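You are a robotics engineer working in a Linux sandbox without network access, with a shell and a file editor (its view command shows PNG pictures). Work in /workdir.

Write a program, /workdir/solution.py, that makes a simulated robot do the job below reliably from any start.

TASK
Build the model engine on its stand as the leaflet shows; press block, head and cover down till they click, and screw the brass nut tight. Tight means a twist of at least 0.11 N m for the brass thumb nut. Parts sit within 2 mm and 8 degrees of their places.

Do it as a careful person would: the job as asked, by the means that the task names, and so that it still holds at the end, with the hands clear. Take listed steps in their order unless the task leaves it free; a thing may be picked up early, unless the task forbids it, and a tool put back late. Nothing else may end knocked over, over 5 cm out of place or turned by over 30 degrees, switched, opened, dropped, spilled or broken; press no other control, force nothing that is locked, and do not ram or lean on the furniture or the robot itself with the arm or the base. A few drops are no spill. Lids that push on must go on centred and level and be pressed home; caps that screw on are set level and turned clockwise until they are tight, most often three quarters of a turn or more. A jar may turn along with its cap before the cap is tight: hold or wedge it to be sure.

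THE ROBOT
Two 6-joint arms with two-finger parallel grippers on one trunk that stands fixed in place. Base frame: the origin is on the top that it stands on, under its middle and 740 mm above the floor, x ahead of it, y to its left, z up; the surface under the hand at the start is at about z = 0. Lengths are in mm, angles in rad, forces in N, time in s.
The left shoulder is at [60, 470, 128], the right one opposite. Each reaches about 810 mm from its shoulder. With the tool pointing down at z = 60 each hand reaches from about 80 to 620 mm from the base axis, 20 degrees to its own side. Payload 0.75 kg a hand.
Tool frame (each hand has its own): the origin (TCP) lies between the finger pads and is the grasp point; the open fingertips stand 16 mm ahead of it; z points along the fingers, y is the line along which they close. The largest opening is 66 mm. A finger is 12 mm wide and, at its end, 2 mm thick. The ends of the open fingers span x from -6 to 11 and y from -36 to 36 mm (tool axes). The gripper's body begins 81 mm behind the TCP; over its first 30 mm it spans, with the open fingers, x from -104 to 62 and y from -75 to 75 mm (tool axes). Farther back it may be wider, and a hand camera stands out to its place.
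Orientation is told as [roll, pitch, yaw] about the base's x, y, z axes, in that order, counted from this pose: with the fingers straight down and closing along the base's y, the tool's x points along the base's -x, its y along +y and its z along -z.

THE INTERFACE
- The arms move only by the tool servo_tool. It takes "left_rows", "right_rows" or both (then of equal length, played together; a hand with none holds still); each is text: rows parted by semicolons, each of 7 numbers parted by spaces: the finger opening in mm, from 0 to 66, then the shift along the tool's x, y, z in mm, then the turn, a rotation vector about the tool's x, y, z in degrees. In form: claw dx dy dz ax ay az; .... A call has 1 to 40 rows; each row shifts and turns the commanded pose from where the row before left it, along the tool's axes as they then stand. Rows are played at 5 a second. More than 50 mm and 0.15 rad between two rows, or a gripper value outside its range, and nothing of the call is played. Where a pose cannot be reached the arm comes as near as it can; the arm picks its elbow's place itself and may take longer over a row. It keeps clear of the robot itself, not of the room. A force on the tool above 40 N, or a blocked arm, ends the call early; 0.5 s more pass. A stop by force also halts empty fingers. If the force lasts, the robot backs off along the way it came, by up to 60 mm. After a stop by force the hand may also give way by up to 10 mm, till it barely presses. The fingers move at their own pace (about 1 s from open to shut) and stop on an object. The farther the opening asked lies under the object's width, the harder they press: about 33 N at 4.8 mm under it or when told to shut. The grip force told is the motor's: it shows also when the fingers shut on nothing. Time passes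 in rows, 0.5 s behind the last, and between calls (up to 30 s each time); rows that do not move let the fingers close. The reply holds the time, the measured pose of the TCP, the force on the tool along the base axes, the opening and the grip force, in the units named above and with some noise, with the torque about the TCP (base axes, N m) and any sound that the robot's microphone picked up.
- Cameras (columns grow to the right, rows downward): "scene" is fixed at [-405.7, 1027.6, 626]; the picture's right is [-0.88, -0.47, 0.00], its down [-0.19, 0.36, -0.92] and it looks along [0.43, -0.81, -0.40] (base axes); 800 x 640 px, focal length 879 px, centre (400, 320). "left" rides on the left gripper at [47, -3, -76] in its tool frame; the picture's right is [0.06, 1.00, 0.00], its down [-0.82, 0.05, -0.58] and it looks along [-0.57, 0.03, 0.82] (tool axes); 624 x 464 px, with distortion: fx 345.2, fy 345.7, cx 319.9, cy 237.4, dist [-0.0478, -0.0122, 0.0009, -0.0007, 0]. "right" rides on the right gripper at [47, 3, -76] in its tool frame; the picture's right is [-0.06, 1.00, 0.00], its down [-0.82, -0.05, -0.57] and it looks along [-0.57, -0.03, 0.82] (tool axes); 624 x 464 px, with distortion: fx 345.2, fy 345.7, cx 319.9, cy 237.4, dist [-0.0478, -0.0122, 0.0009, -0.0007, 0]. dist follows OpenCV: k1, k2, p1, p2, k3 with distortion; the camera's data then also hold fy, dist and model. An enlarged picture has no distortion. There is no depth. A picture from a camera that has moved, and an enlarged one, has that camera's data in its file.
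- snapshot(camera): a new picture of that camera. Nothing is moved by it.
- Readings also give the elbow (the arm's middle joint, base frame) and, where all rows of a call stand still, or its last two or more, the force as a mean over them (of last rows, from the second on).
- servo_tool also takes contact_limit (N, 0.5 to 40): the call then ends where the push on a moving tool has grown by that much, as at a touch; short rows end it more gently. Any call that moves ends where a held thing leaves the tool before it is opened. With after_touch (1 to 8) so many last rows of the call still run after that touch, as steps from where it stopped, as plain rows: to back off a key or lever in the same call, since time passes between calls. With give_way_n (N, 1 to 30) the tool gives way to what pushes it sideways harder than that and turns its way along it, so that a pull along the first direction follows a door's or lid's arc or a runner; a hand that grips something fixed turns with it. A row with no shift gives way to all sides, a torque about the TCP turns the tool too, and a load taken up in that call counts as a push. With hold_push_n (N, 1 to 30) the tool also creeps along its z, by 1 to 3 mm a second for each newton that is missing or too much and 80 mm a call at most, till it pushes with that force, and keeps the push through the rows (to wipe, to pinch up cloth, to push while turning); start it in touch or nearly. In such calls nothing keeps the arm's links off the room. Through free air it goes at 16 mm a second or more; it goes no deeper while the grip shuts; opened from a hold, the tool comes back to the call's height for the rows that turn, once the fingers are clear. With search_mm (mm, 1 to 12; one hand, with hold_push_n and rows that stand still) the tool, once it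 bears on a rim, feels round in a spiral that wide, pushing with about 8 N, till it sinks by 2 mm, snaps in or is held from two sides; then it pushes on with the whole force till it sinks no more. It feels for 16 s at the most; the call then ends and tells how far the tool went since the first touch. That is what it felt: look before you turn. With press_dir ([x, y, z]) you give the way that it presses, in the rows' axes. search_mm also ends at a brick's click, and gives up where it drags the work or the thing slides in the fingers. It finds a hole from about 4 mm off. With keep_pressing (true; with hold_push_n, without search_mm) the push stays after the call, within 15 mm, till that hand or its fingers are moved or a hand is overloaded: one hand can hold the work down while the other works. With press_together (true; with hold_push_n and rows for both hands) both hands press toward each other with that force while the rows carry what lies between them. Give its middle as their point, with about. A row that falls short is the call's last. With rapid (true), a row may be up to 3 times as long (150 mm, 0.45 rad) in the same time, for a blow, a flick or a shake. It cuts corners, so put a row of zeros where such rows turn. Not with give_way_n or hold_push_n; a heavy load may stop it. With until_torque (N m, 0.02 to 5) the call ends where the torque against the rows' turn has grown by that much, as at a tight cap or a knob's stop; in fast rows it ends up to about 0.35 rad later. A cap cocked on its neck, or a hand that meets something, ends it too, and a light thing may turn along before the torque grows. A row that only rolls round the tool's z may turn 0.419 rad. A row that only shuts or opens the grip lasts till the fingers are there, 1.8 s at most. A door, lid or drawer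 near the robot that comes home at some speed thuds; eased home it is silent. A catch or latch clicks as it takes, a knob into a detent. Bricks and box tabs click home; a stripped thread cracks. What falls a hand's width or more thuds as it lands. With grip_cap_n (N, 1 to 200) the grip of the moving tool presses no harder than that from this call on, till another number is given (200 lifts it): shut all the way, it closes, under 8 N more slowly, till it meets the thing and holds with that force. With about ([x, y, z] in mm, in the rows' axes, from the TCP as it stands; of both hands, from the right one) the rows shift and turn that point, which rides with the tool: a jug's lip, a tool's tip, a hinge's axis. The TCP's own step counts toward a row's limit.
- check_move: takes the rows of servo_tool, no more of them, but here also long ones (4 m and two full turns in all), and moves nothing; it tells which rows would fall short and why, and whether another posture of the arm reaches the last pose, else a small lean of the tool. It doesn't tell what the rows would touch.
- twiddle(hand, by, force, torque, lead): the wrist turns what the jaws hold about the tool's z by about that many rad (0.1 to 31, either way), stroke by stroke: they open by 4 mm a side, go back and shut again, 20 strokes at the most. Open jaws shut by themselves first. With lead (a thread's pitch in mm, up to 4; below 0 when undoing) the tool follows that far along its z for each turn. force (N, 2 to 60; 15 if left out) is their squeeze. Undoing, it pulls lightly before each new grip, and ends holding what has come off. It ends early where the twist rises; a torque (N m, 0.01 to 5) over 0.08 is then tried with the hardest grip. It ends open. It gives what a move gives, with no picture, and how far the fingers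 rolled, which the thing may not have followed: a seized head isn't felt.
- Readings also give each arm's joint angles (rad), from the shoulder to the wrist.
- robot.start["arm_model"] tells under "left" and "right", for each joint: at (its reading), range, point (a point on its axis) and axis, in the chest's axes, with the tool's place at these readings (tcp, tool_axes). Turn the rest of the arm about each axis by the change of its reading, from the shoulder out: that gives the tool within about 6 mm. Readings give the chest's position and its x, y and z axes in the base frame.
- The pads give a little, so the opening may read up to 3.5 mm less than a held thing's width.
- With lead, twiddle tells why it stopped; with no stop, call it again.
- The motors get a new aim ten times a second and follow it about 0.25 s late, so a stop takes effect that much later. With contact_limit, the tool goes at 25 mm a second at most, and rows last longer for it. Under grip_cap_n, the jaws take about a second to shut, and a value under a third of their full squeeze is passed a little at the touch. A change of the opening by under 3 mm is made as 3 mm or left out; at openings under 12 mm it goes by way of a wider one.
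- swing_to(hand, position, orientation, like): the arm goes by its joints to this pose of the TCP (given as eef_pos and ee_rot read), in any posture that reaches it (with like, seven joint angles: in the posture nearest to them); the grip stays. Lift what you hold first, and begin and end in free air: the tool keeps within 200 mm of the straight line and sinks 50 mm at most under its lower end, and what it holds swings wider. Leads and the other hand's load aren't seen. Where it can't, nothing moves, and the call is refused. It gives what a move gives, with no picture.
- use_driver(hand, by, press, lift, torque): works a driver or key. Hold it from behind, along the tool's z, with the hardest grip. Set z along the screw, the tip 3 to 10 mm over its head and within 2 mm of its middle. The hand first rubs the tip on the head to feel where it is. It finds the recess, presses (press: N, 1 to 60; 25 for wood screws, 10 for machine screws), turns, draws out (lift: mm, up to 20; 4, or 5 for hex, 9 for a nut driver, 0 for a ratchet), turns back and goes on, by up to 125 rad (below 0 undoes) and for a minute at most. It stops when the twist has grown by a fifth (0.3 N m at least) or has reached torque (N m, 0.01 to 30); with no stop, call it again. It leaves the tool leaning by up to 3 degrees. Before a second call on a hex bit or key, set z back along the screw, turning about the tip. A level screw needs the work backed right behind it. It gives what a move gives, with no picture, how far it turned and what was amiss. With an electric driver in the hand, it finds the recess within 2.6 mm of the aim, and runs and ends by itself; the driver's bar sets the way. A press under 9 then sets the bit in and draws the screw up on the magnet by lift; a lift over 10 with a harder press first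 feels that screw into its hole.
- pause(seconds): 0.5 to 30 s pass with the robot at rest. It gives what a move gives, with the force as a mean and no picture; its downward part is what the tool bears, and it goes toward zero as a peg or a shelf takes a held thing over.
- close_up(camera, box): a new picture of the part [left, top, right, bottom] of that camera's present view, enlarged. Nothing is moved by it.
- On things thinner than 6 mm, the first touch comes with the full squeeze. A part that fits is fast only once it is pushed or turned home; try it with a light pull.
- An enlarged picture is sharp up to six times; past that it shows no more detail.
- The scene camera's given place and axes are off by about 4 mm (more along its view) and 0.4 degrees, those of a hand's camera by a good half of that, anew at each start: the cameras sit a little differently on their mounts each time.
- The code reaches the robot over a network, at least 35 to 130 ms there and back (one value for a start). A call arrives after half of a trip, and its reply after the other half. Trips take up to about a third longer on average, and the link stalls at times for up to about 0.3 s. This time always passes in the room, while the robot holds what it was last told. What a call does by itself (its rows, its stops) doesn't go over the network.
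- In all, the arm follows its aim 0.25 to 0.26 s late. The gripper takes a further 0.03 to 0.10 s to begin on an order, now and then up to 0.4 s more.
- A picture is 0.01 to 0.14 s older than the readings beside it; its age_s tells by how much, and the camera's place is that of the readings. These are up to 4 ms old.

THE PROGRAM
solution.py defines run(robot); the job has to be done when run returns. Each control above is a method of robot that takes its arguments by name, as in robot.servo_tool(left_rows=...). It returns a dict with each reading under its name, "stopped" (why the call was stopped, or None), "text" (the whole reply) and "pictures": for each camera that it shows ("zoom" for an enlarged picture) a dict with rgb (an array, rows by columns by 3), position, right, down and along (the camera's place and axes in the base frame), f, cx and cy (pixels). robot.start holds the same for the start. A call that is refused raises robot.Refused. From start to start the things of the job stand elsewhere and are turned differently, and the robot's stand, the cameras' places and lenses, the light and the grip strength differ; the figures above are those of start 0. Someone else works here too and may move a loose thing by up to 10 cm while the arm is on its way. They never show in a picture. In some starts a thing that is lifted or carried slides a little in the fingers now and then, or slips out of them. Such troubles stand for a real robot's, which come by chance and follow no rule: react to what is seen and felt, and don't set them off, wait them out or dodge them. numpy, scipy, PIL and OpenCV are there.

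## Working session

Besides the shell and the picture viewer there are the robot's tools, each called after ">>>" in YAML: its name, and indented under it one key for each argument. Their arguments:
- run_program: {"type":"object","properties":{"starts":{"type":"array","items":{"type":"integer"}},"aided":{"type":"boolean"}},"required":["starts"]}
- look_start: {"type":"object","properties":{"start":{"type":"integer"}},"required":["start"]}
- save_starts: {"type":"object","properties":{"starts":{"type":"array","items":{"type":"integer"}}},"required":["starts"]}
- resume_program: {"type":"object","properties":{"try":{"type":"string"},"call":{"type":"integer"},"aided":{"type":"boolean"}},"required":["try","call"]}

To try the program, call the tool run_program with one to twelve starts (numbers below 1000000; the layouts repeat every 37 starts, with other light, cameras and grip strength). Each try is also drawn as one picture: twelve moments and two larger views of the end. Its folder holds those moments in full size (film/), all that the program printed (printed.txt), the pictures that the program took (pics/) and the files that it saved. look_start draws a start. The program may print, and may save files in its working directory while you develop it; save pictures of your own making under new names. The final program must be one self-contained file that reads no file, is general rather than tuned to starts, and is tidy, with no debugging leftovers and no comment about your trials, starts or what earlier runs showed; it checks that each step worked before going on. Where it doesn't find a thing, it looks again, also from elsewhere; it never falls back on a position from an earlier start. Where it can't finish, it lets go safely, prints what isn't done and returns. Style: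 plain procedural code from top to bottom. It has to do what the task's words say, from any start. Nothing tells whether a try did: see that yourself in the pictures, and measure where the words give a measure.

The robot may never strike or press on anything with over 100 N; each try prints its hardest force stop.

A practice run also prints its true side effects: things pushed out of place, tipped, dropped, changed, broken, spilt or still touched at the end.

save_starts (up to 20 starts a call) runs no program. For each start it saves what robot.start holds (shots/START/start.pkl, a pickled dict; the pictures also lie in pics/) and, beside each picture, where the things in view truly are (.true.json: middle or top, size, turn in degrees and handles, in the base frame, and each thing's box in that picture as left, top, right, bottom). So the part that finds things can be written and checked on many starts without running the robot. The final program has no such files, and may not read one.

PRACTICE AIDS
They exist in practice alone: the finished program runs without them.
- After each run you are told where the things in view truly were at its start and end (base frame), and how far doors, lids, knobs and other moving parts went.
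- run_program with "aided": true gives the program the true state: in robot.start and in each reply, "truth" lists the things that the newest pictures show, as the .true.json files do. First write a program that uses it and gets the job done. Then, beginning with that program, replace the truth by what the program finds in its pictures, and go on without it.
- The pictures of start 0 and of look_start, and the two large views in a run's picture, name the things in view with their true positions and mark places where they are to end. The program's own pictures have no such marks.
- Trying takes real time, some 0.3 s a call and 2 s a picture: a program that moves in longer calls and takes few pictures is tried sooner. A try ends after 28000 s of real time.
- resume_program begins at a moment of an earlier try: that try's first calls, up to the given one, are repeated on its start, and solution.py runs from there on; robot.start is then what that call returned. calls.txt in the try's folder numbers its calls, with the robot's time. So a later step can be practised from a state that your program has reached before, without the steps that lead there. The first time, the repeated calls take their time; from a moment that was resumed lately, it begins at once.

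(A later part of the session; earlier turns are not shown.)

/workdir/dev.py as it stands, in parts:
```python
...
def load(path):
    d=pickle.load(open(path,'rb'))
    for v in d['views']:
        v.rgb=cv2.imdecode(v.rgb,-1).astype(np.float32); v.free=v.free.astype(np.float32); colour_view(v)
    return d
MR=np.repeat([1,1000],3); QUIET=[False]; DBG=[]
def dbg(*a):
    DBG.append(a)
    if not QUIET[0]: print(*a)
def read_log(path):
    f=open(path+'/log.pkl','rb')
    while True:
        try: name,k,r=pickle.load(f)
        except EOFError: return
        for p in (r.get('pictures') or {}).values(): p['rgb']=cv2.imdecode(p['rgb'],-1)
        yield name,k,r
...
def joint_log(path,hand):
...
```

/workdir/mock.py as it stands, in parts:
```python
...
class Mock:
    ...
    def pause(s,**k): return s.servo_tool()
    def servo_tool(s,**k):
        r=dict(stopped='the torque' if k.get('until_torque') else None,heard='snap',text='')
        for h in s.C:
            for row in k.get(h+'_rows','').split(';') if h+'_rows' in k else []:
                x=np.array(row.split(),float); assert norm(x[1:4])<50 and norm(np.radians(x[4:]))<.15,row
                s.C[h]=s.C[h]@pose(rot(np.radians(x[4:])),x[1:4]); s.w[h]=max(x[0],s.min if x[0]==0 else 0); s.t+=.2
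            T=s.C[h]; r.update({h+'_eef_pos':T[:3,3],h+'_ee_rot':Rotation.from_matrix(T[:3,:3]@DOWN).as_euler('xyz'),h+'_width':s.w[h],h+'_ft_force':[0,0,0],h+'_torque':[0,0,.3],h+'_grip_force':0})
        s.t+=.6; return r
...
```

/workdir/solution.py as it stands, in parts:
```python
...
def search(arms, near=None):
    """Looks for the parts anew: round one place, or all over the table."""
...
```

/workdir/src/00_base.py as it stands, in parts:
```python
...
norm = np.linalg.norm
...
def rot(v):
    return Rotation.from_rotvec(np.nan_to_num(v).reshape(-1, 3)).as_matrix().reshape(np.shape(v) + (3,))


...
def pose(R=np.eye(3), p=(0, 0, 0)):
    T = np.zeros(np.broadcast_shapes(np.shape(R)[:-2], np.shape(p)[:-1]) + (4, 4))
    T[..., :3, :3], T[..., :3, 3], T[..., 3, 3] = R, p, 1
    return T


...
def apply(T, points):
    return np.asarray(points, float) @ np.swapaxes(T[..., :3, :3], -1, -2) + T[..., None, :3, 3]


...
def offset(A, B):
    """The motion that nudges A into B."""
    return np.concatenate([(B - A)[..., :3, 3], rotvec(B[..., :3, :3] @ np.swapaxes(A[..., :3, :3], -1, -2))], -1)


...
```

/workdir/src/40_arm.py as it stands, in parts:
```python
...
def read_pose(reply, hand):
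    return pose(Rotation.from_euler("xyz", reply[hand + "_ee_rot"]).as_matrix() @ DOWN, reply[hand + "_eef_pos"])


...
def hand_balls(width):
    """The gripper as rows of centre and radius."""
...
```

View /workdir/runs/056_start36/film.png

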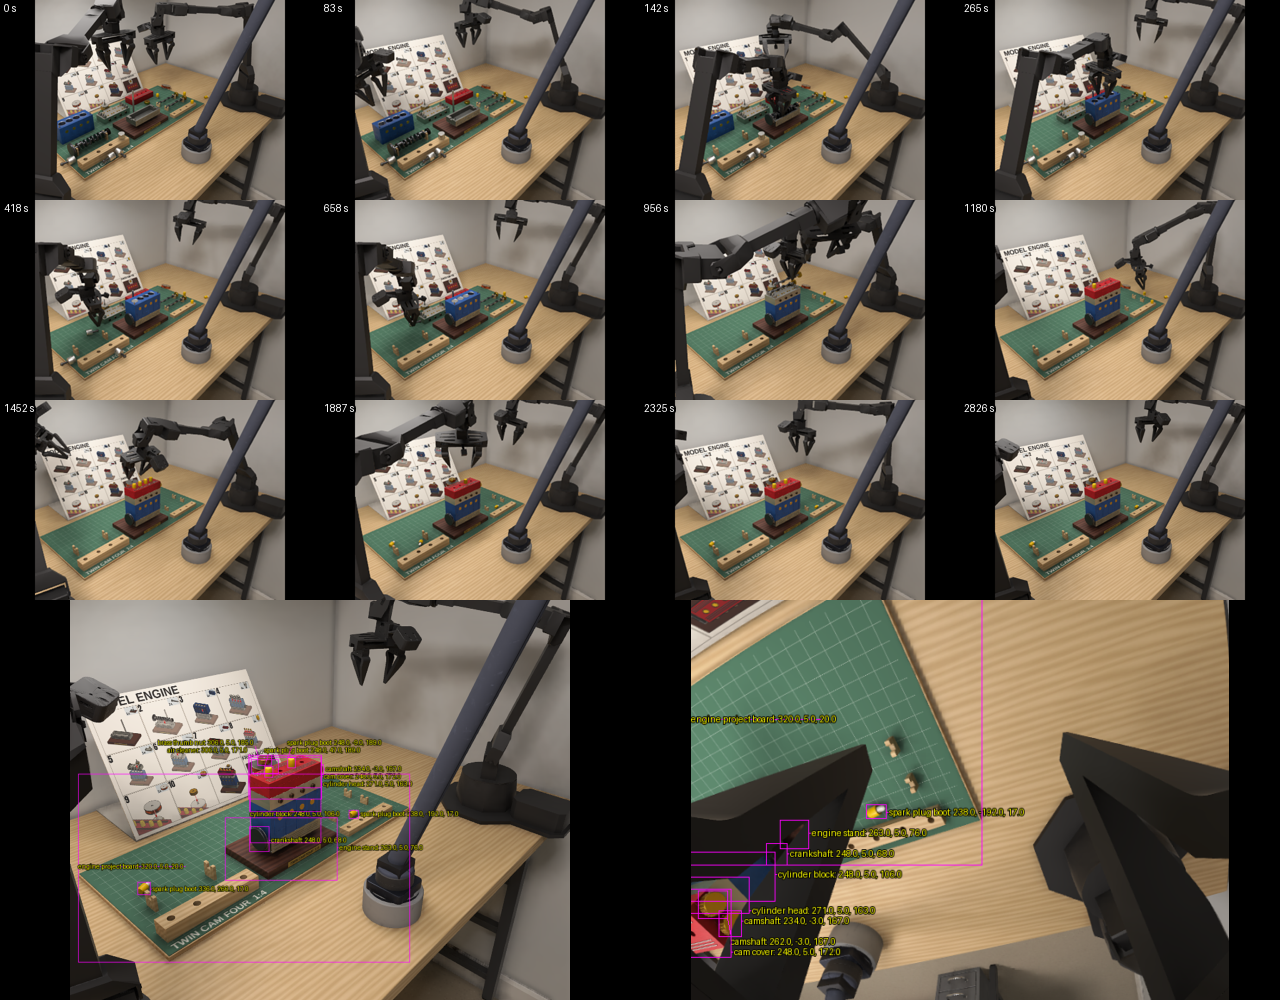

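```bash
cd /workdir; sed -n 1,119p src/40_arm.py; cat > an11.py <<'E'
exec(open('dev.py').read())
B=hand_balls(66)
for run in sys.argv[1:]:
    ok=[];bad=[]
    for n,(name,k,r) in enumerate(read_log('runs/'+run)):
        if 'right_rows' in k:
            y=(apply(read_pose(r,'right'),B[:,:3])[:,1]-B[:,3]).min()
            (bad if r.get('stopped') else ok).append(round(y))
    print(run,sorted(ok)[:6],sorted(bad))
E
python an11.py 056_start36 056_start2 056_start4 056_start35 056_start31 056_start34| cut -c1-250
```

```text
# ---------------------------------------------------------------------------------------------------------------------
# The arms: where the motors say the tool is, where it truly is, and what it may touch
# ---------------------------------------------------------------------------------------------------------------------

JOINTS = [0, 1, 3, 4, 5, 6]
FRICTION = np.array([2.3, 13, 6, 2, 3, 2.5]) / 1000  # How far each joint trails its aim.
DROOP = np.array([0, -8, 0, 0, 0, 0]) / 1000  # How far each aim has to lead at rest.
STIFFNESS = np.array([45, 265, 227, 15, 37, 10]) * 1000  # N mm for each rad.
PAD, TIP = np.array([2.5, 0, 10]), np.array([2.5, 0, 15.3])
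ROUGH_BASE = pose(rot(Z * np.pi / 2), (0, -290, TABLE))

# What parts the true pose from the told one: the shoulder's pose, the tool's offset, the joints' zeros and their sag,
# and a small drift that holds only near the present posture.
SHOULDER, TOOL, ZEROS, SAG, DRIFT = slice(0, 6), slice(6, 12), slice(12, 16), slice(16, 20), slice(20, 26)
ERROR_DOUBT = np.diag(np.repeat([50, 70, 4, 0.01, 0.07, 4, 0.05, 0.025, 0.01, 0.6, 0.0025],
                                [1, 1, 1, 2, 1, 3, 3, 4, 4, 3, 3]) ** 2)


def read_pose(reply, hand):
    return pose(Rotation.from_euler("xyz", reply[hand + "_ee_rot"]).as_matrix() @ DOWN, reply[hand + "_eef_pos"])


def make_arm(robot, hand, things):
    model = robot.start["arm_model"][hand]
    _, shoulder, _, elbow, _, wrist, _ = np.array(model["point"], float)
    upper = elbow - shoulder
    low, high = np.array(model["range"])[JOINTS].T
    arm = Record(robot=robot, hand=hand, things=things, held=None, claw=66.0, berth=0.0, gain=np.ones(3),
                 shoulder=shoulder + robot.start["chest position"], upper=norm(upper), fore=norm(wrist - elbow),
                 tool=norm(model["tcp"] - wrist), crook=np.arctan2(upper @ np.cross(model["axis"][1], Z), upper[2]) - model["at"][1],
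                 low=np.maximum(low + 0.08, [-2.3, -0.4, 0.45, -2.3, 0.25, -9]),
                 high=np.minimum(high - 0.08, [2.3, 9, 2.8, 2.3, 9, 9]),
                 bias=DROOP, error=np.zeros(len(ERROR_DOUBT)), doubt=ERROR_DOUBT.copy())
    take_readings(arm, robot.start)
    arm.aim = arm.last_seen = arm.q
    return arm


def take_readings(arm, reply):
    arm.reply, arm.width = reply, reply[arm.hand + "_width"]
    arm.q = backward(arm, shift(*-arm.shoulder) @ read_pose(reply, arm.hand))


def elbow_pose(arm, q):
    upper = rot(Z * q[..., :1]) @ rot(Y * (q[..., 1:2] + arm.crook))
    return pose(upper @ rot(Y * (q[..., 2:3] - arm.crook)), upper[..., 2] * arm.upper)


def forward(arm, q):
    """The told pose of the tool at these joint angles, counted from the shoulder."""
    wrist = rot(Z * q[..., 3:4]) @ rot(Y * q[..., 4:5]) @ rot(Z * q[..., 5:6])
    return elbow_pose(arm, q) @ pose(wrist, Z * arm.fore + wrist[..., 2] * arm.tool)


def backward(arm, T):
    wrist = T[..., :3, 3] - T[..., :3, 2] * arm.tool
    x, y, z = np.moveaxis(wrist, -1, 0)
    bend = np.arccos(np.clip((x * x + y * y + z * z - arm.upper ** 2 - arm.fore ** 2) / (2 * arm.upper * arm.fore), -1, 1))
    lean = np.arctan2(np.hypot(x, y), z) - np.arctan2(arm.fore * np.sin(bend), arm.upper + arm.fore * np.cos(bend))
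    q = np.stack([np.arctan2(y, x), lean - arm.crook, bend + arm.crook], -1)
    W = inv(elbow_pose(arm, q)) @ T
    return np.concatenate([q, np.stack([np.arctan2(W[..., 1, 2], W[..., 0, 2]), angle(W[..., :3, 2], Z),
                                        np.arctan2(W[..., 2, 1], -W[..., 2, 0])], -1)], -1)


def bending(arm, q, error):
    """How far the joints stand from their readings; the sag grows with the tool's lever about each."""
    levers = forward(arm, q[..., None, :] + 1e-3 * np.eye(6)[1:5])[..., 2, 3] - forward(arm, q)[..., 2, 3, None]
    return (error[..., ZEROS] + error[..., SAG] * levers / 0.3) @ np.eye(6)[1:5]


def mounts(arm, error):
    return nudge(ROUGH_BASE @ shift(*arm.shoulder), error[..., SHOULDER]), nudge(np.eye(4), error[..., TOOL])


def tool_pose(arm, q=None, error=None):
    """Where the tool truly is."""
    q, error = arm.q if q is None else q, arm.error if error is None else error
    shoulder, tool = mounts(arm, error)
    return nudge(shoulder @ forward(arm, q + bending(arm, q, error)) @ tool, error[..., DRIFT])


def posture(arm, T):
    """The joint readings at which the tool truly has this pose."""
    shoulder, tool = mounts(arm, arm.error)
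    q = backward(arm, inv(shoulder) @ nudge(T, -arm.error[DRIFT]) @ inv(tool))
    return q - bending(arm, q - bending(arm, q, arm.error), arm.error)


def leeway(arm, q):
    """How far the joints are from their limits and the hand from the arm's foot; negative where it is out of reach."""
    aloof = norm(apply(forward(arm, q), [(0, 0, -60), (-52, 0, -107)]) + 97 * Z, axis=-1) - (188, 165)
    return np.minimum(np.minimum(q - arm.low, arm.high - q).min(-1), (aloof.min(-1) - arm.berth) / 100)


def hand_balls(width):
    """The gripper as rows of centre and radius."""
    balls = [(0, y, -88, 26) for y in range(-57, 58, 19)] + [(0, 0, z, 42) for z in (-125, -160, -200)]
    balls += [(53, 0, -85, 17), (30, 0, -92, 24), (-48, 0, -108, 30), (-90, -14, -118, 26), (-90, 14, -118, 26)]
    for back in 1.2, 3.5, 6, 9, 13, 18, 24, 31, 40, 50, 62, 76:
        low, _, _, high = finger_corners(width, back)
        radius = (high[1] - low[1]) / 2
        balls += [(x, s * (low[1] + radius), low[2], 1.1 * radius)
                  for s in SIDES for x in np.linspace(low[0] + 0.8 * radius, high[0] - 0.8 * radius, 3)]
    return np.array(balls, float)


def gaps(centres, radii, things, far=30.0):
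    """For each thing and each set of balls, the least gap between them."""
    result = np.full((len(things), len(centres)), far)
    for row, thing in zip(result, things):
        form, local = SHAPES[thing.kind], apply(inv(thing.T), centres)
        sets, balls = np.nonzero((abs(local - form.middle) - form.half).max(-1) < radii + far)
        if len(sets):
            np.minimum.at(row, sets, distance(form.solids, local[sets, balls]) - radii[balls])
    return result


def others(things, *but):
056_start36 [-650, -649, -649, -646, -646, -642] [-654, -654, -652, -652, -652, -652, -652, -652, -651, -651, -649, -648, -646]
056_start2 [-652, -651, -650, -650, -635, -599] [-653, -652, -652, -652, -651, -651, -650, -650, -649, -649, -649, -648, -646, -646]
056_start4 [-648, -648, -643, -643, -642, -638] [-648, -648, -648, -648, -646]
056_start35 [-586, -540, -477, -464, -452, -446] [-338, -332, -331]
056_start31 [-567, -507, -495, -494, -485, -484] [-438]
056_start34 [-563, -502, -495, -494, -493, -493] []
```

```bash
cd /workdir; cat > x_rep.py <<'E'
import pickle, numpy as np
def call(run,m):
    f=open(f'/workdir/runs/{run}/log.pkl','rb')
    for n in range(m+1): name,k,r=pickle.load(f)
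    return k
def run(robot):
    k=call('056_start36',1194); print(k)
    p0=np.array(robot.start['left_eef_pos']); print(p0,robot.start['left_ee_rot'],robot.start['left_joint angles'])
    for row in k['left_rows'].split(';'):
        r=robot.servo_tool(left_rows=row)
        print((r['left_eef_pos']-p0).round(1),r['left_ft_force'],r['left_joint angles'],r.get('heard'),[t['centre'] for t in r.get('truth',[]) if 'nut' in t['name']])
E
cp x_rep.py solution.py
```

```text
(no output)
```

>>> resume_program:
  try: "056_start36"
  call: 1193
  aided: true

```text
start 36: the program ran to its end; ended at 1871 s after 9 calls; force stops 0; side effects: none; picture: runs/057_start36/film.png
truly, at the start (base frame, mm): crankshaft middle [285.0, 223.0, 34.0], turned -90.0 degrees; piston middle [258.0, 327.0, 21.0], turned -8.0 degrees; piston middle [179.0, 231.0, 21.0], turned 4.0 degrees; piston middle [166.0, 188.0, 21.0], turned 88.0 degrees; piston middle [212.0, 146.0, 36.0], turned -90.0 degrees; camshaft middle [258.0, -209.0, 25.0], turned -90.0 degrees; camshaft middle [308.0, -209.0, 25.0], turned -90.0 degrees; spark plug boot middle [364.0, -200.0, 23.0], turned -170.0 degrees; spark plug boot middle [282.0, -304.0, 23.0], turned 98.0 degrees; spark plug boot middle [205.0, -384.0, 7.0], turned -12.0 degrees; spark plug boot middle [202.0, -256.0, 25.0], turned -90.0 degrees; air cleaner middle [420.0, -326.0, 14.0], turned -174.0 degrees; cylinder block middle [390.0, 223.0, 48.0], turned -90.0 degrees; cylinder head middle [411.0, 45.0, 39.0], turned -90.0 degrees; cam cover middle [420.0, -135.0, 24.0], turned -90.0 degrees; brass thumb nut middle [362.0, -127.0, 17.0], turned 55.0 degrees
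truly, at the end (base frame, mm): crankshaft middle [248.0, 6.0, 68.0], turned -90.0 degrees; piston middle [248.0, -9.0, 110.0], turned 65.0 degrees; piston middle [248.0, 19.0, 110.0], turned 45.0 degrees; piston middle [248.0, 47.0, 110.0], turned -16.0 degrees; camshaft middle [234.0, -3.0, 167.0], turned -90.0 degrees; camshaft middle [262.0, -3.0, 167.0], turned -90.0 degrees; spark plug boot middle [267.0, 44.0, 193.0], turned 97.0 degrees; spark plug boot middle [248.0, 19.0, 189.0], turned -60.0 degrees; spark plug boot middle [235.0, -134.0, 17.0], turned -16.0 degrees; spark plug boot middle [267.0, -25.0, 193.0], turned -180.0 degrees; air cleaner middle [306.0, 5.0, 171.0], turned -78.0 degrees; cylinder block middle [248.0, 5.0, 106.0], turned -90.0 degrees; cylinder head middle [271.0, 5.0, 163.0], turned -90.0 degrees; cam cover middle [248.0, 5.0, 172.0], turned -90.0 degrees; brass thumb nut middle [306.0, 5.0, 185.0], turned -81.0 degrees; engine stand middle [263.0, 5.0, 76.0], turned -90.0 degrees
{'left_rows': '30.9000 -2.1200 -2.4125 2.2423 0.1613 0.1754 0.3486; 30.9000 -4.2189 -4.8466 4.4812 0.3187 0.3530 0.6970; 30.9000 -4.2194 -4.8497 4.4775 0.3135 0.3559 0.6967; 30.9000 -1.6128 -1.4316 -3.7096 0.1129 0.1136 0.2169; 30.9000 -0.2482 0.2152 -7.6534 0.0187 -0.0127 -0.0229; 30.9000 -0.1982 0.3185 -7.8242 -0.0079 0.0064 -0.0283; 30.9000 -0.2307 0.3044 -7.8237 -0.0005 0.0011 -0.0291; 30.9000 -0.2538 0.3170 -7.8218 0.0003 0.0006 -0.0315; 30.9000 -0.0695 0.1092 -3.9146 0.0015 -0.0006 -0.0169'}
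[302.7  -2.4 196.8] [0.134, -0.019, -1.712] [1.134, 0.595, 0.0, 0.801, -0.103, 1.655, -0.59]
[-2.  -1.6 -1.2] [-2.0, 5.0, -1.9] [1.14, 0.597, 0.0, 0.805, -0.103, 1.651, -0.59] None [[306.0, 5.0, 185.0]]
[-1.9 -1.9 -2.3] [-4.6, 15.2, -3.9] [1.141, 0.6, 0.0, 0.803, -0.106, 1.653, -0.592] None [[306.0, 5.0, 185.0]]
[-1.8 -2.2 -2.6] [-4.5, 17.1, 1.5] [1.143, 0.609, 0.0, 0.787, -0.112, 1.667, -0.595] None [[306.0, 5.0, 185.0]]
[-2.3 -2.6 -2.5] [-2.0, 14.6, -0.9] [1.145, 0.616, 0.0, 0.773, -0.113, 1.677, -0.597] None [[306.0, 5.0, 185.0]]
[-4.3 -4.   0. ] [-2.7, 15.9, -7.4] [1.148, 0.63, 0.0, 0.74, -0.113, 1.703, -0.595] None [[305.0, 5.0, 186.0]]
[-6.3 -5.4  8.3] [-2.6, 15.7, -5.9] [1.154, 0.642, 0.0, 0.691, -0.113, 1.738, -0.595] None [[304.0, 5.0, 186.0]]
[-17.8 -10.3  16.8] [-6.7, 16.7, -8.3] [1.175, 0.656, 0.0, 0.635, -0.11, 1.782, -0.597] thud [[306.0, 5.0, 185.0]]
[-18.2 -10.4  25.3] [-5.8, 16.2, -7.2] [1.175, 0.675, 0.0, 0.571, -0.11, 1.826, -0.6] None [[306.0, 5.0, 185.0]]
[-18.3 -10.1  29. ] [-5.9, 16.4, -7.1] [1.175, 0.686, 0.0, 0.539, -0.11, 1.848, -0.602] None [[306.0, 5.0, 185.0]]
```

```bash
cd /workdir; cat > an12.py <<'E'
exec(open('dev.py').read())
run,h,a,b,st=sys.argv[1],sys.argv[2],*map(int,sys.argv[3:6])
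A,J=joint_log('runs/'+run,h)
J=[j for j in J if a<=j.n<=b]
for j in J[::st]: print(j.n,j.rows,(j.q*1000).round().astype(int),((j.aim-j.q)*1000).round().astype(int),j.r[h+'_width'],j.F)
E
python an12.py 056_start36 left 1020 1200 5
```

```text
1025 16 [-1114   470   883    50  1657   -52] [ 1  9 -8  3  2  4] 66.0 [-5.9 12.3 -6.2]
1031 2 [-1107   572   804    42  1643   -55] [ 5  5  3 -1 -1  6] 36.0 [ 0.1 -0.8  2.2]
1036 3 [-1107   575   827    53  1633 -1107] [ 4  1 -6  2  1 10] 36.0 [-5.1  8.  -5.1]
1042 21 [-1108   578   830    57  1641 -1101] [ 5 -2  5  0 -8  0] 35.3 [-6.  12.3 -4.6]
1047 18 [-1109   580   837    37  1624   988] [ 6 -3  0 -1 -2 12] 25.1 [  6.2 -13.5   9.3]
1053 2 [-1109   578   832    62  1630 -1113] [ 6 -2  4 -2 -2 11] 25.1 [ 0.1 -2.1  1.8]
1059 3 [-1111   580   812    67  1651 -1106] [ 8 -4  5 -9 -8 11] 35.3 [-4.8 11.7 -5.8]
1065 2 [-1112   580   833    44  1628   988] [ 9 -3 -1 -5  2 15] 35.3 [  5.  -11.3   4.4]
1071 2 [-1111   580   828    44  1633   987] [ 8 -4  5 -6 -3 14] 35.3 [ 4.1 -8.1  3.9]
1076 18 [-1115   581   826    55  1637   982] [12 -5  7 -6 -6 22] 25.4 [ 0.3 -1.5  2.7]
1082 18 [-1116   581   829    54  1633   981] [13 -4  4 -6  0 20] 25.4 [-1.5  3.3 -0.3]
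1088 18 [-1117   580   830    57  1631   980] [14 -4  6 -7 -2 25] 25.4 [  5.9 -12.3   8.2]
1094 18 [-1118   583   825    60  1636   982] [15 -6 11 -9 -6 27] 25.4 [-1.3  2.   0.6]
1100 18 [-1120   583   822    64  1639   979] [ 17  -7  13 -11  -7  26] 25.7 [  5.7 -12.3   9. ]
1106 2 [-1124   584   821    96  1642 -1112] [21 -7 18 -9 -9 18] 25.1 [ 1.8 -2.4  1.6]
1112 2 [-1127   589   808   102  1653 -1107] [ 24 -12  25  -9 -13  20] 25.1 [-0.9  2.   0.2]
1118 21 [-1128   589   799   110  1661 -1110] [ 25 -13  19 -11 -12  21] 35.6 [ 1.6 -1.8  0.5]
1124 2 [-1128   591   807    88  1655   988] [ 25 -14  23 -12 -15  26] 35.3 [-5.6 10.5 -5.3]
1129 2 [-1130   587   815   108  1650 -1102] [ 27 -11  21 -10 -10  21] 25.1 [-0.5 -1.6  1.4]
1135 21 [-1131   588   804   113  1657 -1102] [ 28 -12  26  -9 -18  18] 35.6 [-3.3  6.4 -2.1]
1141 2 [-1133   589   814    96  1647   985] [ 31 -12  22 -13 -12  26] 35.6 [-0.4  1.9 -0.8]
1146 18 [-1135   593   817   104  1646   983] [ 32 -16  22 -15 -13  35] 25.7 [  5.8 -13.8  10.4]
1152 18 [-1136   592   818   102  1642   977] [ 33 -16  24 -15 -12  39] 25.7 [-1.5  1.8  0.6]
1158 3 [-1138   592   804   131  1661 -1109] [ 35 -16  22 -18 -15  35] 35.6 [ 2.2 -2.5  2.4]
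1164 7 [-1138   591   809   130  1650  -576] [ 36 -15  21 -15 -13  29] 35.3 [-1.5  4.8 -3.2]
1169 2 [-1138   590   811   129  1647  -577] [ 36 -14  19 -14 -10  29] 24.5 [ 4.1 -8.8  5.2]
1178 2 [-1134   593   804   106  1654   298] [ 32 -17  31 -12 -21  50] 24.5 [-5.8 14.7 -2.1]
1188 2 [-1134   595   803   104  1655   576] [ 32 -18  30 -16 -19  46] 25.1 [ 3.2 -7.9  5.1]
1193 2 [-1134   595   802   102  1653   590] [ 31 -19  31 -13 -17  32] 30.4 [ 3.9 -9.5  3.8]
1200 12 [-788  577  647 -498 1830 1363] [ 36  31 -44 -16  30  24] 65.4 [-12.4  11.6  -7.8]
```

```bash
cd /workdir; cat > x_rep.py <<'E'
import pickle, numpy as np
def run(robot):
    def go(rows,**k): return robot.servo_tool(left_rows=';'.join(rows),**k)
    def say(tag,r): print(tag,r['left_eef_pos'],r['left_joint angles'],r.get('heard') or '')
    go(['44 0 0 0 0 0 0']*4)
    say('up',go(['44 0 0 -5 0 0 0']*5))
    for mode in 'plain','pause','grip':
        for k in range(6):
            if mode=='grip': go(['0 0 0 0 0 0 0']*2,grip_cap_n=3)
            w=0 if mode=='grip' else 44
            go([f'{w} 0 0 0 0 0 6']*10)
            if mode=='pause': robot.pause(seconds=0.5)
            r=go(['44 0 0 0 0 0 -6']*10)
            if k in(0,5): say(mode,r)
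E
cp x_rep.py solution.py
```

```text
(no output)
```

>>> resume_program:
  try: "056_start36"
  call: 1193
  aided: true

```text
start 36: the program ran to its end; ended at 1987 s after 50 calls; force stops 0; side effects: none; picture: runs/058_start36/film.png
truly, at the start (base frame, mm): crankshaft middle [285.0, 223.0, 34.0], turned -90.0 degrees; piston middle [258.0, 327.0, 21.0], turned -8.0 degrees; piston middle [179.0, 231.0, 21.0], turned 4.0 degrees; piston middle [166.0, 188.0, 21.0], turned 88.0 degrees; piston middle [212.0, 146.0, 36.0], turned -90.0 degrees; camshaft middle [258.0, -209.0, 25.0], turned -90.0 degrees; camshaft middle [308.0, -209.0, 25.0], turned -90.0 degrees; spark plug boot middle [364.0, -200.0, 23.0], turned -170.0 degrees; spark plug boot middle [282.0, -304.0, 23.0], turned 98.0 degrees; spark plug boot middle [205.0, -384.0, 7.0], turned -12.0 degrees; spark plug boot middle [202.0, -256.0, 25.0], turned -90.0 degrees; air cleaner middle [420.0, -326.0, 14.0], turned -174.0 degrees; cylinder block middle [390.0, 223.0, 48.0], turned -90.0 degrees; cylinder head middle [411.0, 45.0, 39.0], turned -90.0 degrees; cam cover middle [420.0, -135.0, 24.0], turned -90.0 degrees; brass thumb nut middle [362.0, -127.0, 17.0], turned 55.0 degrees
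truly, at the end (base frame, mm): crankshaft middle [248.0, 6.0, 68.0], turned -90.0 degrees; camshaft middle [234.0, -3.0, 167.0], turned -90.0 degrees; camshaft middle [262.0, -3.0, 167.0], turned -90.0 degrees; spark plug boot middle [248.0, 47.0, 189.0], turned -64.0 degrees; spark plug boot middle [248.0, 19.0, 189.0], turned -21.0 degrees; spark plug boot middle [248.0, -36.0, 189.0], turned -25.0 degrees; spark plug boot middle [248.0, -9.0, 189.0], turned 22.0 degrees; air cleaner middle [306.0, 5.0, 171.0], turned -78.0 degrees; cylinder block middle [248.0, 5.0, 106.0], turned -90.0 degrees; cylinder head middle [271.0, 5.0, 163.0], turned -90.0 degrees; cam cover middle [248.0, 5.0, 172.0], turned -90.0 degrees; brass thumb nut middle [306.0, 5.0, 185.0], turned -81.0 degrees; engine stand middle [263.0, 5.0, 76.0], turned -90.0 degrees; engine project board middle [320.0, 5.0, 20.0], turned -90.0 degrees; engine leaflet middle [592.0, -23.0, 133.0], turned -92.0 degrees
up [299.1, -0.5, 224.2] [1.14, 0.604, 0.0, 0.693, -0.105, 1.749, -0.599] 
plain [297.9, -2.1, 223.7] [1.143, 0.613, 0.0, 0.679, -0.106, 1.756, -0.597] 
plain [297.7, -2.2, 221.3] [1.143, 0.614, 0.0, 0.686, -0.106, 1.752, -0.6] 
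pause [297.8, -2.6, 220.9] [1.143, 0.614, 0.0, 0.688, -0.106, 1.749, -0.6] 
pause [298.0, -2.1, 220.2] [1.143, 0.616, 0.0, 0.688, -0.106, 1.752, -0.6] 
grip [297.8, -1.5, 220.9] [1.143, 0.616, 0.0, 0.682, -0.106, 1.758, -0.599] 
grip [297.8, -1.8, 220.6] [1.143, 0.614, 0.0, 0.688, -0.106, 1.754, -0.6]
```

```bash
cd /workdir; cat > an13.py <<'E'
exec(open('dev.py').read())
for d in sorted(glob.glob('runs/%s_*'%sys.argv[1])):
    t=open(d+'/dbg.txt').read(); m=re.search(r'\[(\d+) \d+\] SCREW (\w+)',t)
    if not m: continue
    T=[int(x) for x in re.findall(r'\[(\d+) \d+\] turn ',t)]
    A,J=joint_log(d,m[2])
    def lead(a,b): return (np.mean([j.aim-j.q for j in J if a<=j.n<=b and j.r[m[2]+'_width']>28],0)*1000)
    first=[j for j in J if j.n<=T[0]][-1]; last=[j for j in J if j.n<=T[-1]][-1]
    print(d[5:],m[2],lead(T[0]-5,T[0]+10).round(),(lead(T[15],T[17])-lead(T[0]-5,T[0]+10)).round(),((last.q-first.q)*1000).round()[:5])
E
python an13.py 056
cat > x_rep.py <<'E'
import pickle, numpy as np
def calls(run,a,b):
    f=open(f'/workdir/runs/{run}/log.pkl','rb')
    for n in range(b):
        name,k,r=pickle.load(f)
        if n>=a: yield n,name,k
def run(robot):
    def go(rows,**k): return robot.servo_tool(left_rows=';'.join(rows),**k)
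    def say(tag,r): print(tag,r['left_eef_pos'],r['left_joint angles'],r.get('heard') or '')
    go(['44 0 0 0 0 0 0']*4)
    say('up',go(['44 0 0 -5 0 0 0']*5))
    for n,name,k in calls('056_start36',1078,1148):
        r=getattr(robot,name)(**k)
        if name=='pause': say(n,r)
E
cp x_rep.py solution.py
```

```text
056_start18 left [  4.   0. -10.  -6.   8.   3.] [ -4.   7. -14. -10.  -1.   9.] [  3. -11.  19.   3. -16.]
056_start2 left [ 2. -5.  4. -0. -1.  0.] [ 25.  11. -27. -11.   8.  26.] [-23. -21.  40.  61. -42.]
056_start31 left [-4. -2. -9. -6.  6. -6.] [  1. -25.  42. -14. -20.   3.] [  4.  22. -51.   6.  34.]
056_start32 left [ -4. -17.  25.  -4.  -8.  -5.] [  1. -24.  43.  24. -23.  -1.] [  9.  26. -51.  12.  45.]
056_start33 left [  9. -13.  20.  -7. -11.   5.] [ 23. -19.  35.   1. -19.  18.] [-23.  19. -33.  81.  38.]
056_start34 right [  3. -19.  33.   1. -21.  -4.] [ 37. -19.  36. -14. -18.  32.] [-40.  14. -29.  96.  21.]
056_start35 left [12. -3.  0. -6.  0. 11.] [  3. -17.  25.  20. -13.   3.] [ -1.  14. -25.   9.  18.]
056_start36 left [ 5. -1.  2. -0. -4.  7.] [ 28. -15.  24. -15.  -9.  25.] [-25.  18. -25.  67.  25.]
056_start4 left [  6.   2.  -1. -11.  -1.   3.] [ 32. -13.  16. -11.  -9.  36.] [-34.  10.  -7.  93.   2.]
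056_start5 left [  1.  -3.  15.  -6. -14.  -1.] [-9. -5.  2. 20. -9. -5.] [ 14.   4. -11. -20.   6.]
```

>>> resume_program:
  try: "056_start36"
  call: 1193
  aided: true

```text
start 36: the program ran to its end; ended at 2031 s after 72 calls; force stops 0; side effects: none; picture: runs/059_start36/film.png
truly, at the start (base frame, mm): crankshaft middle [285.0, 223.0, 34.0], turned -90.0 degrees; piston middle [258.0, 327.0, 21.0], turned -8.0 degrees; piston middle [179.0, 231.0, 21.0], turned 4.0 degrees; piston middle [166.0, 188.0, 21.0], turned 88.0 degrees; piston middle [212.0, 146.0, 36.0], turned -90.0 degrees; camshaft middle [258.0, -209.0, 25.0], turned -90.0 degrees; camshaft middle [308.0, -209.0, 25.0], turned -90.0 degrees; spark plug boot middle [364.0, -200.0, 23.0], turned -170.0 degrees; spark plug boot middle [282.0, -304.0, 23.0], turned 98.0 degrees; spark plug boot middle [205.0, -384.0, 7.0], turned -12.0 degrees; spark plug boot middle [202.0, -256.0, 25.0], turned -90.0 degrees; air cleaner middle [420.0, -326.0, 14.0], turned -174.0 degrees; cylinder block middle [390.0, 223.0, 48.0], turned -90.0 degrees; cylinder head middle [411.0, 45.0, 39.0], turned -90.0 degrees; cam cover middle [420.0, -135.0, 24.0], turned -90.0 degrees; brass thumb nut middle [362.0, -127.0, 17.0], turned 55.0 degrees
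truly, at the end (base frame, mm): crankshaft middle [248.0, 6.0, 68.0], turned -90.0 degrees; camshaft middle [234.0, -3.0, 167.0], turned -90.0 degrees; camshaft middle [262.0, -3.0, 167.0], turned -90.0 degrees; spark plug boot middle [248.0, 47.0, 189.0], turned -64.0 degrees; spark plug boot middle [248.0, 19.0, 189.0], turned -21.0 degrees; spark plug boot middle [248.0, -36.0, 189.0], turned -25.0 degrees; spark plug boot middle [248.0, -9.0, 189.0], turned 22.0 degrees; air cleaner middle [306.0, 5.0, 171.0], turned -78.0 degrees; cylinder block middle [248.0, 5.0, 106.0], turned -90.0 degrees; cylinder head middle [271.0, 5.0, 163.0], turned -90.0 degrees; cam cover middle [248.0, 5.0, 172.0], turned -90.0 degrees; brass thumb nut middle [306.0, 5.0, 185.0], turned -81.0 degrees; engine stand middle [263.0, 5.0, 76.0], turned -90.0 degrees; engine project board middle [320.0, 5.0, 20.0], turned -90.0 degrees; engine leaflet middle [592.0, -23.0, 133.0], turned -92.0 degrees
up [299.1, -0.5, 224.2] [1.14, 0.604, 0.0, 0.693, -0.105, 1.749, -0.599] 
1083 [298.1, -3.2, 222.1] [1.143, 0.618, 0.0, 0.675, -0.106, 1.756, -0.586] 
1089 [297.9, -2.2, 221.4] [1.143, 0.62, 0.0, 0.677, -0.106, 1.759, -0.592] 
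1095 [298.1, -3.0, 220.6] [1.145, 0.621, 0.0, 0.674, -0.11, 1.759, -0.595] 
1101 [298.0, -3.5, 221.1] [1.147, 0.628, 0.0, 0.661, -0.112, 1.768, -0.599] 
1108 [298.7, -1.6, 221.8] [1.148, 0.632, 0.0, 0.653, -0.127, 1.78, -0.586] 
1115 [298.9, -1.4, 225.7] [1.15, 0.641, 0.0, 0.625, -0.133, 1.799, -0.6] 
1123 [298.3, -1.9, 224.0] [1.154, 0.644, 0.0, 0.627, -0.136, 1.799, -0.602] 
1132 [298.7, -2.7, 217.2] [1.154, 0.649, 0.0, 0.641, -0.138, 1.791, -0.613] 
1139 [298.5, -2.2, 221.0] [1.155, 0.651, 0.0, 0.625, -0.143, 1.803, -0.595] 
1147 [299.3, -2.4, 221.2] [1.157, 0.654, 0.0, 0.618, -0.15, 1.806, -0.606]
```

```bash
cd /workdir; cat > an14.py <<'E'
exec(open('dev.py').read())
L=[(n,k['left_rows'],read_pose(r,'left'),r['stopped']) for n,(name,k,r) in enumerate(read_log('runs/056_start36')) if 'left_rows' in k and 1025<=n<=1193]
for n,rows,T,_ in L:
    if n in (1088,1091): print(n,rows[:700])
def test(f,tag):
    C=L[0][2]; E=[]
    for n,rows,T,_ in L[1:]:
        for row in rows.split(';'):
            C=C@f(np.array(row.split(),float))
        E.append(offset(T,C)*MR)
    print(tag,np.mean(E[-35:-20],0)-np.mean(E[5:20],0))
test(lambda x:pose(rot(np.radians(x[4:])),x[1:4]),'exact')
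test(lambda x:pose(rot(np.radians(x[4:])),x[1:4].round(1)),'r1')
test(lambda x:pose(rot(np.radians(x[4:].round(1))),x[1:4].round(1)),'r11')
test(lambda x:pose(rot(np.radians(x[4:])),x[1:4]*(norm(x[1:4])>.5)),'dead')
test(lambda x:pose(rot(np.radians(x[4:])),rot(np.radians(x[4:]))@x[1:4]),'after')
test(lambda x:pose(rot(np.radians(x[4:])),rot(np.radians(x[4:]/2))@x[1:4]),'mid')
E
python an14.py; sed -n 25,98p src/00_base.py
```

```text
1088 0.0000 0.4249 -0.1913 1.2993 0.0272 0.1079 6.6884; 0.0000 0.4010 -0.2340 1.2999 0.0396 0.1041 6.6884; 0.0000 0.2317 -0.2670 0.7462 0.0612 0.0602 6.6886; 0.0000 0.0131 -0.2599 0.0019 0.0747 -0.0006 6.6889; 0.0000 -0.0172 -0.2597 0.0019 0.0741 -0.0093 6.6889; 0.0000 0.0191 -0.2583 0.0024 0.0743 0.0012 6.6889; 0.0000 -0.0000 -0.2605 0.0025 0.0746 -0.0043 6.6889; 0.0000 -0.0083 -0.2580 0.0026 0.0737 -0.0067 6.6889; 0.0000 0.0171 -0.2600 0.0029 0.0747 0.0006 6.6889; 0.0000 -0.0133 -0.2602 0.0029 0.0743 -0.0081 6.6889; 0.0000 0.0118 -0.2578 0.0030 0.0740 -0.0009 6.6889; 0.0000 0.0038 -0.2604 0.0031 0.0747 -0.0032 6.6889; 0.0000 -0.0156 -0.2585 0.0031 0.0738 -0.0087 6.6889; 0.0000 0.0209 -0.2594 0.
1091 35.0000 -0.4177 1.3270 -2.3100 -0.3951 -0.1764 -1.9731; 35.0000 0.0566 0.3523 -0.3521 -0.1034 0.0048 -4.2390; 35.0000 0.0461 0.5336 -0.5283 -0.1552 -0.0071 -6.3584; 35.0000 0.0043 0.4748 -0.4193 -0.1361 -0.0159 -6.3588; 35.0000 0.0428 0.2443 -0.0002 -0.0707 0.0084 -6.3599; 35.0000 0.0155 0.2475 -0.0002 -0.0712 0.0005 -6.3599; 35.0000 0.0255 0.2440 -0.0002 -0.0703 0.0034 -6.3599; 35.0000 0.0339 0.2457 -0.0002 -0.0709 0.0058 -6.3599; 35.0000 0.0065 0.2479 -0.0002 -0.0712 -0.0021 -6.3599; 35.0000 0.0207 0.2453 -0.0002 -0.0706 0.0020 -6.3599; 35.0000 0.0024 0.2466 -0.0002 -0.0707 -0.0032 -6.3599; 35.0000 1.1775 0.3527 -0.0038 -0.1188 0.3322 -6.0163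; 35.0000 0.0669 0.2475 -0.0002 -0.0720 0.0152 -
exact [ 9.77  8.27  0.65 -3.84 11.38  0.81]
r1 [-1.05 -0.12  0.65 -3.84 11.38  0.81]
r11 [ -0.82  -0.14   0.55  -3.43  22.68 -12.99]
dead [20.03 -1.37  0.02 -3.84 11.38  0.81]
after [ 1.24 21.58 -0.48 -3.84 11.38  0.81]
mid [ 5.49 14.94  0.08 -3.84 11.38  0.81]


def unit(v):
    return v / np.maximum(norm(v, axis=-1, keepdims=True), 1e-9)


def rot(v):
    return Rotation.from_rotvec(np.nan_to_num(v).reshape(-1, 3)).as_matrix().reshape(np.shape(v) + (3,))


def rotvec(R):
    return Rotation.from_matrix(R.reshape(-1, 3, 3)).as_rotvec().reshape(R.shape[:-1])


def pose(R=np.eye(3), p=(0, 0, 0)):
    T = np.zeros(np.broadcast_shapes(np.shape(R)[:-2], np.shape(p)[:-1]) + (4, 4))
    T[..., :3, :3], T[..., :3, 3], T[..., 3, 3] = R, p, 1
    return T


def shift(x, y, z):
    return pose(p=(x, y, z))


def turn(v):
    return pose(rot(v))


def inv(T):
    return np.linalg.inv(T)


def apply(T, points):
    return np.asarray(points, float) @ np.swapaxes(T[..., :3, :3], -1, -2) + T[..., None, :3, 3]


def point(T, p):
    return T[..., :3, :3] @ np.asarray(p, float) + T[..., :3, 3]


def nudge(T, motion):
    """The pose shifted, and turned about its own origin, along the outer axes."""
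    return pose(rot(motion[..., 3:]) @ T[..., :3, :3], T[..., :3, 3] + motion[..., :3])


def offset(A, B):
    """The motion that nudges A into B."""
    return np.concatenate([(B - A)[..., :3, 3], rotvec(B[..., :3, :3] @ np.swapaxes(A[..., :3, :3], -1, -2))], -1)


def angle(a, b):
    return np.arccos(np.clip(np.sum(a * b, -1), -1, 1))


def swing(a, b):
    """The least turn that takes direction a to direction b."""
    return rot(unit(np.cross(a, b + [1e-7, 2e-7, 3e-7])) * angle(a, b)[..., None])


def spread(shifts, turns, R=np.eye(3)):
    """The covariance of a motion, from its standard deviations along the axes R."""
    A = np.kron(np.eye(2), R) * np.r_[shifts * np.ones(3), turns * np.ones(3)]
    return A @ A.T


def climb(score, T, doubt, rounds, count):
    """Seeks the best pose by drawing ever closer round the best guesses. score rates many poses at once."""
    for _ in range(rounds):
        motions = DICE.normal(size=(count, 6)) @ np.linalg.cholesky(doubt).T
        best = motions[np.argsort(-score(nudge(T, motions)))[:count // 6]]
        T, doubt = nudge(T, best.mean(0)), 0.3 * doubt + 0.7 * best.T @ best / len(best)
    return T
```

```bash
cd /workdir; cat > an14.py <<'E'
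exec(open('dev.py').read())
for run in '056_start36','056_start32':
  L=[(n,k['left_rows'],read_pose(r,'left'),r['stopped']) for n,(name,k,r) in enumerate(read_log('runs/'+run)) if 'left_rows' in k and n<=1190]
  def test(f,tag):
    C=L[0][2]; E=[]
    for n,rows,T,_ in L[1:]:
        for row in rows.split(';'):
            C=C@f(np.array(row.split(),float))
        E.append(offset(T,C)*MR)
    E=np.array(E); print(tag,E.std(0),E[-130:].std(0),E[-35:-20].mean(0)-E[-135:-120].mean(0))
  test(lambda x:pose(rot(np.radians(x[4:])),x[1:4]),'exact')
  test(lambda x:pose(rot(np.radians(x[4:])),x[1:4].round(1)),'r1   ')
  test(lambda x:pose(rot(np.radians(x[4:].round(1))),x[1:4].round(1)),'r11  ')
  test(lambda x:pose(rot(np.radians(x[4:].round(2))),x[1:4].round(1)),'r12  ')
  test(lambda x:pose(rot(np.radians(x[4:]).round(3)),x[1:4].round(1)),'rad3 ')
  test(lambda x:pose(rot(np.radians(x[4:]).round(4)),x[1:4].round(1)),'rad4 ')
E
python an14.py
```

```text
exact [ 3.75  3.    5.23 12.53  7.1   5.02] [3.86 3.01 1.18 2.93 3.95 6.73] [ 9.54  8.17  1.04 -4.59 10.58  0.18]
r1    [ 1.54  2.05  5.17 12.53  7.1   5.02] [0.78 0.58 1.19 2.93 3.95 6.73] [-1.19 -0.07  1.03 -4.59 10.58  0.18]
r11   [ 3.52  2.53  6.16 20.69 13.31 19.74] [ 0.8   0.54  1.21  3.01  8.51 10.28] [ -1.01  -0.14   0.99  -3.39  21.74 -12.47]
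r12   [ 1.6   1.99  5.14 12.29  6.58  5.02] [0.78 0.58 1.19 2.73 2.04 6.86] [-1.21 -0.07  1.04  0.22 -0.33 -2.2 ]
rad3  [ 2.96  2.26  5.43 13.55 12.94 43.97] [ 0.85  0.55  1.19  3.16  7.99 43.37] [  -1.27   -0.09    1.17   -4.97  -24.1  -124.58]
rad4  [ 1.56  2.15  5.19 12.83  7.67  5.  ] [0.78 0.58 1.19 3.54 5.56 6.63] [-1.2  -0.07  1.02 -7.3  15.89  3.38]
exact [ 1.91  2.93  4.53 11.76 11.64  4.53] [1.09 1.6  1.47 4.36 6.58 6.02] [  1.79   3.84  -2.     2.01 -16.59   0.89]
r1    [ 1.35  1.74  4.54 11.76 11.64  4.53] [0.99 0.88 1.41 4.36 6.58 6.02] [ -0.98  -0.91  -1.53   2.01 -16.59   0.89]
r11   [ 3.69  2.63  5.6  15.54 15.76 19.46] [ 0.93  0.95  2.03  4.43  3.   14.01] [-0.98 -0.93 -1.53 -3.3   1.66 28.15]
r12   [ 1.29  1.7   4.6  12.03  5.07  4.67] [0.85 0.87 1.5  4.28 1.93 6.16] [-1.01 -0.92 -1.52 -1.15  2.72 -4.56]
rad3  [ 2.23  1.93  4.76 12.27 24.63 28.03] [ 2.51  1.68  1.84  5.2  11.95 27.73] [ -1.02  -0.92  -1.43   7.64 -31.69 -76.81]
rad4  [ 1.39  1.72  4.57 11.81 15.31  4.56] [1.17 0.88 1.47 4.31 9.31 6.13] [ -0.96  -0.91  -1.52   0.92 -24.51   1.61]
```

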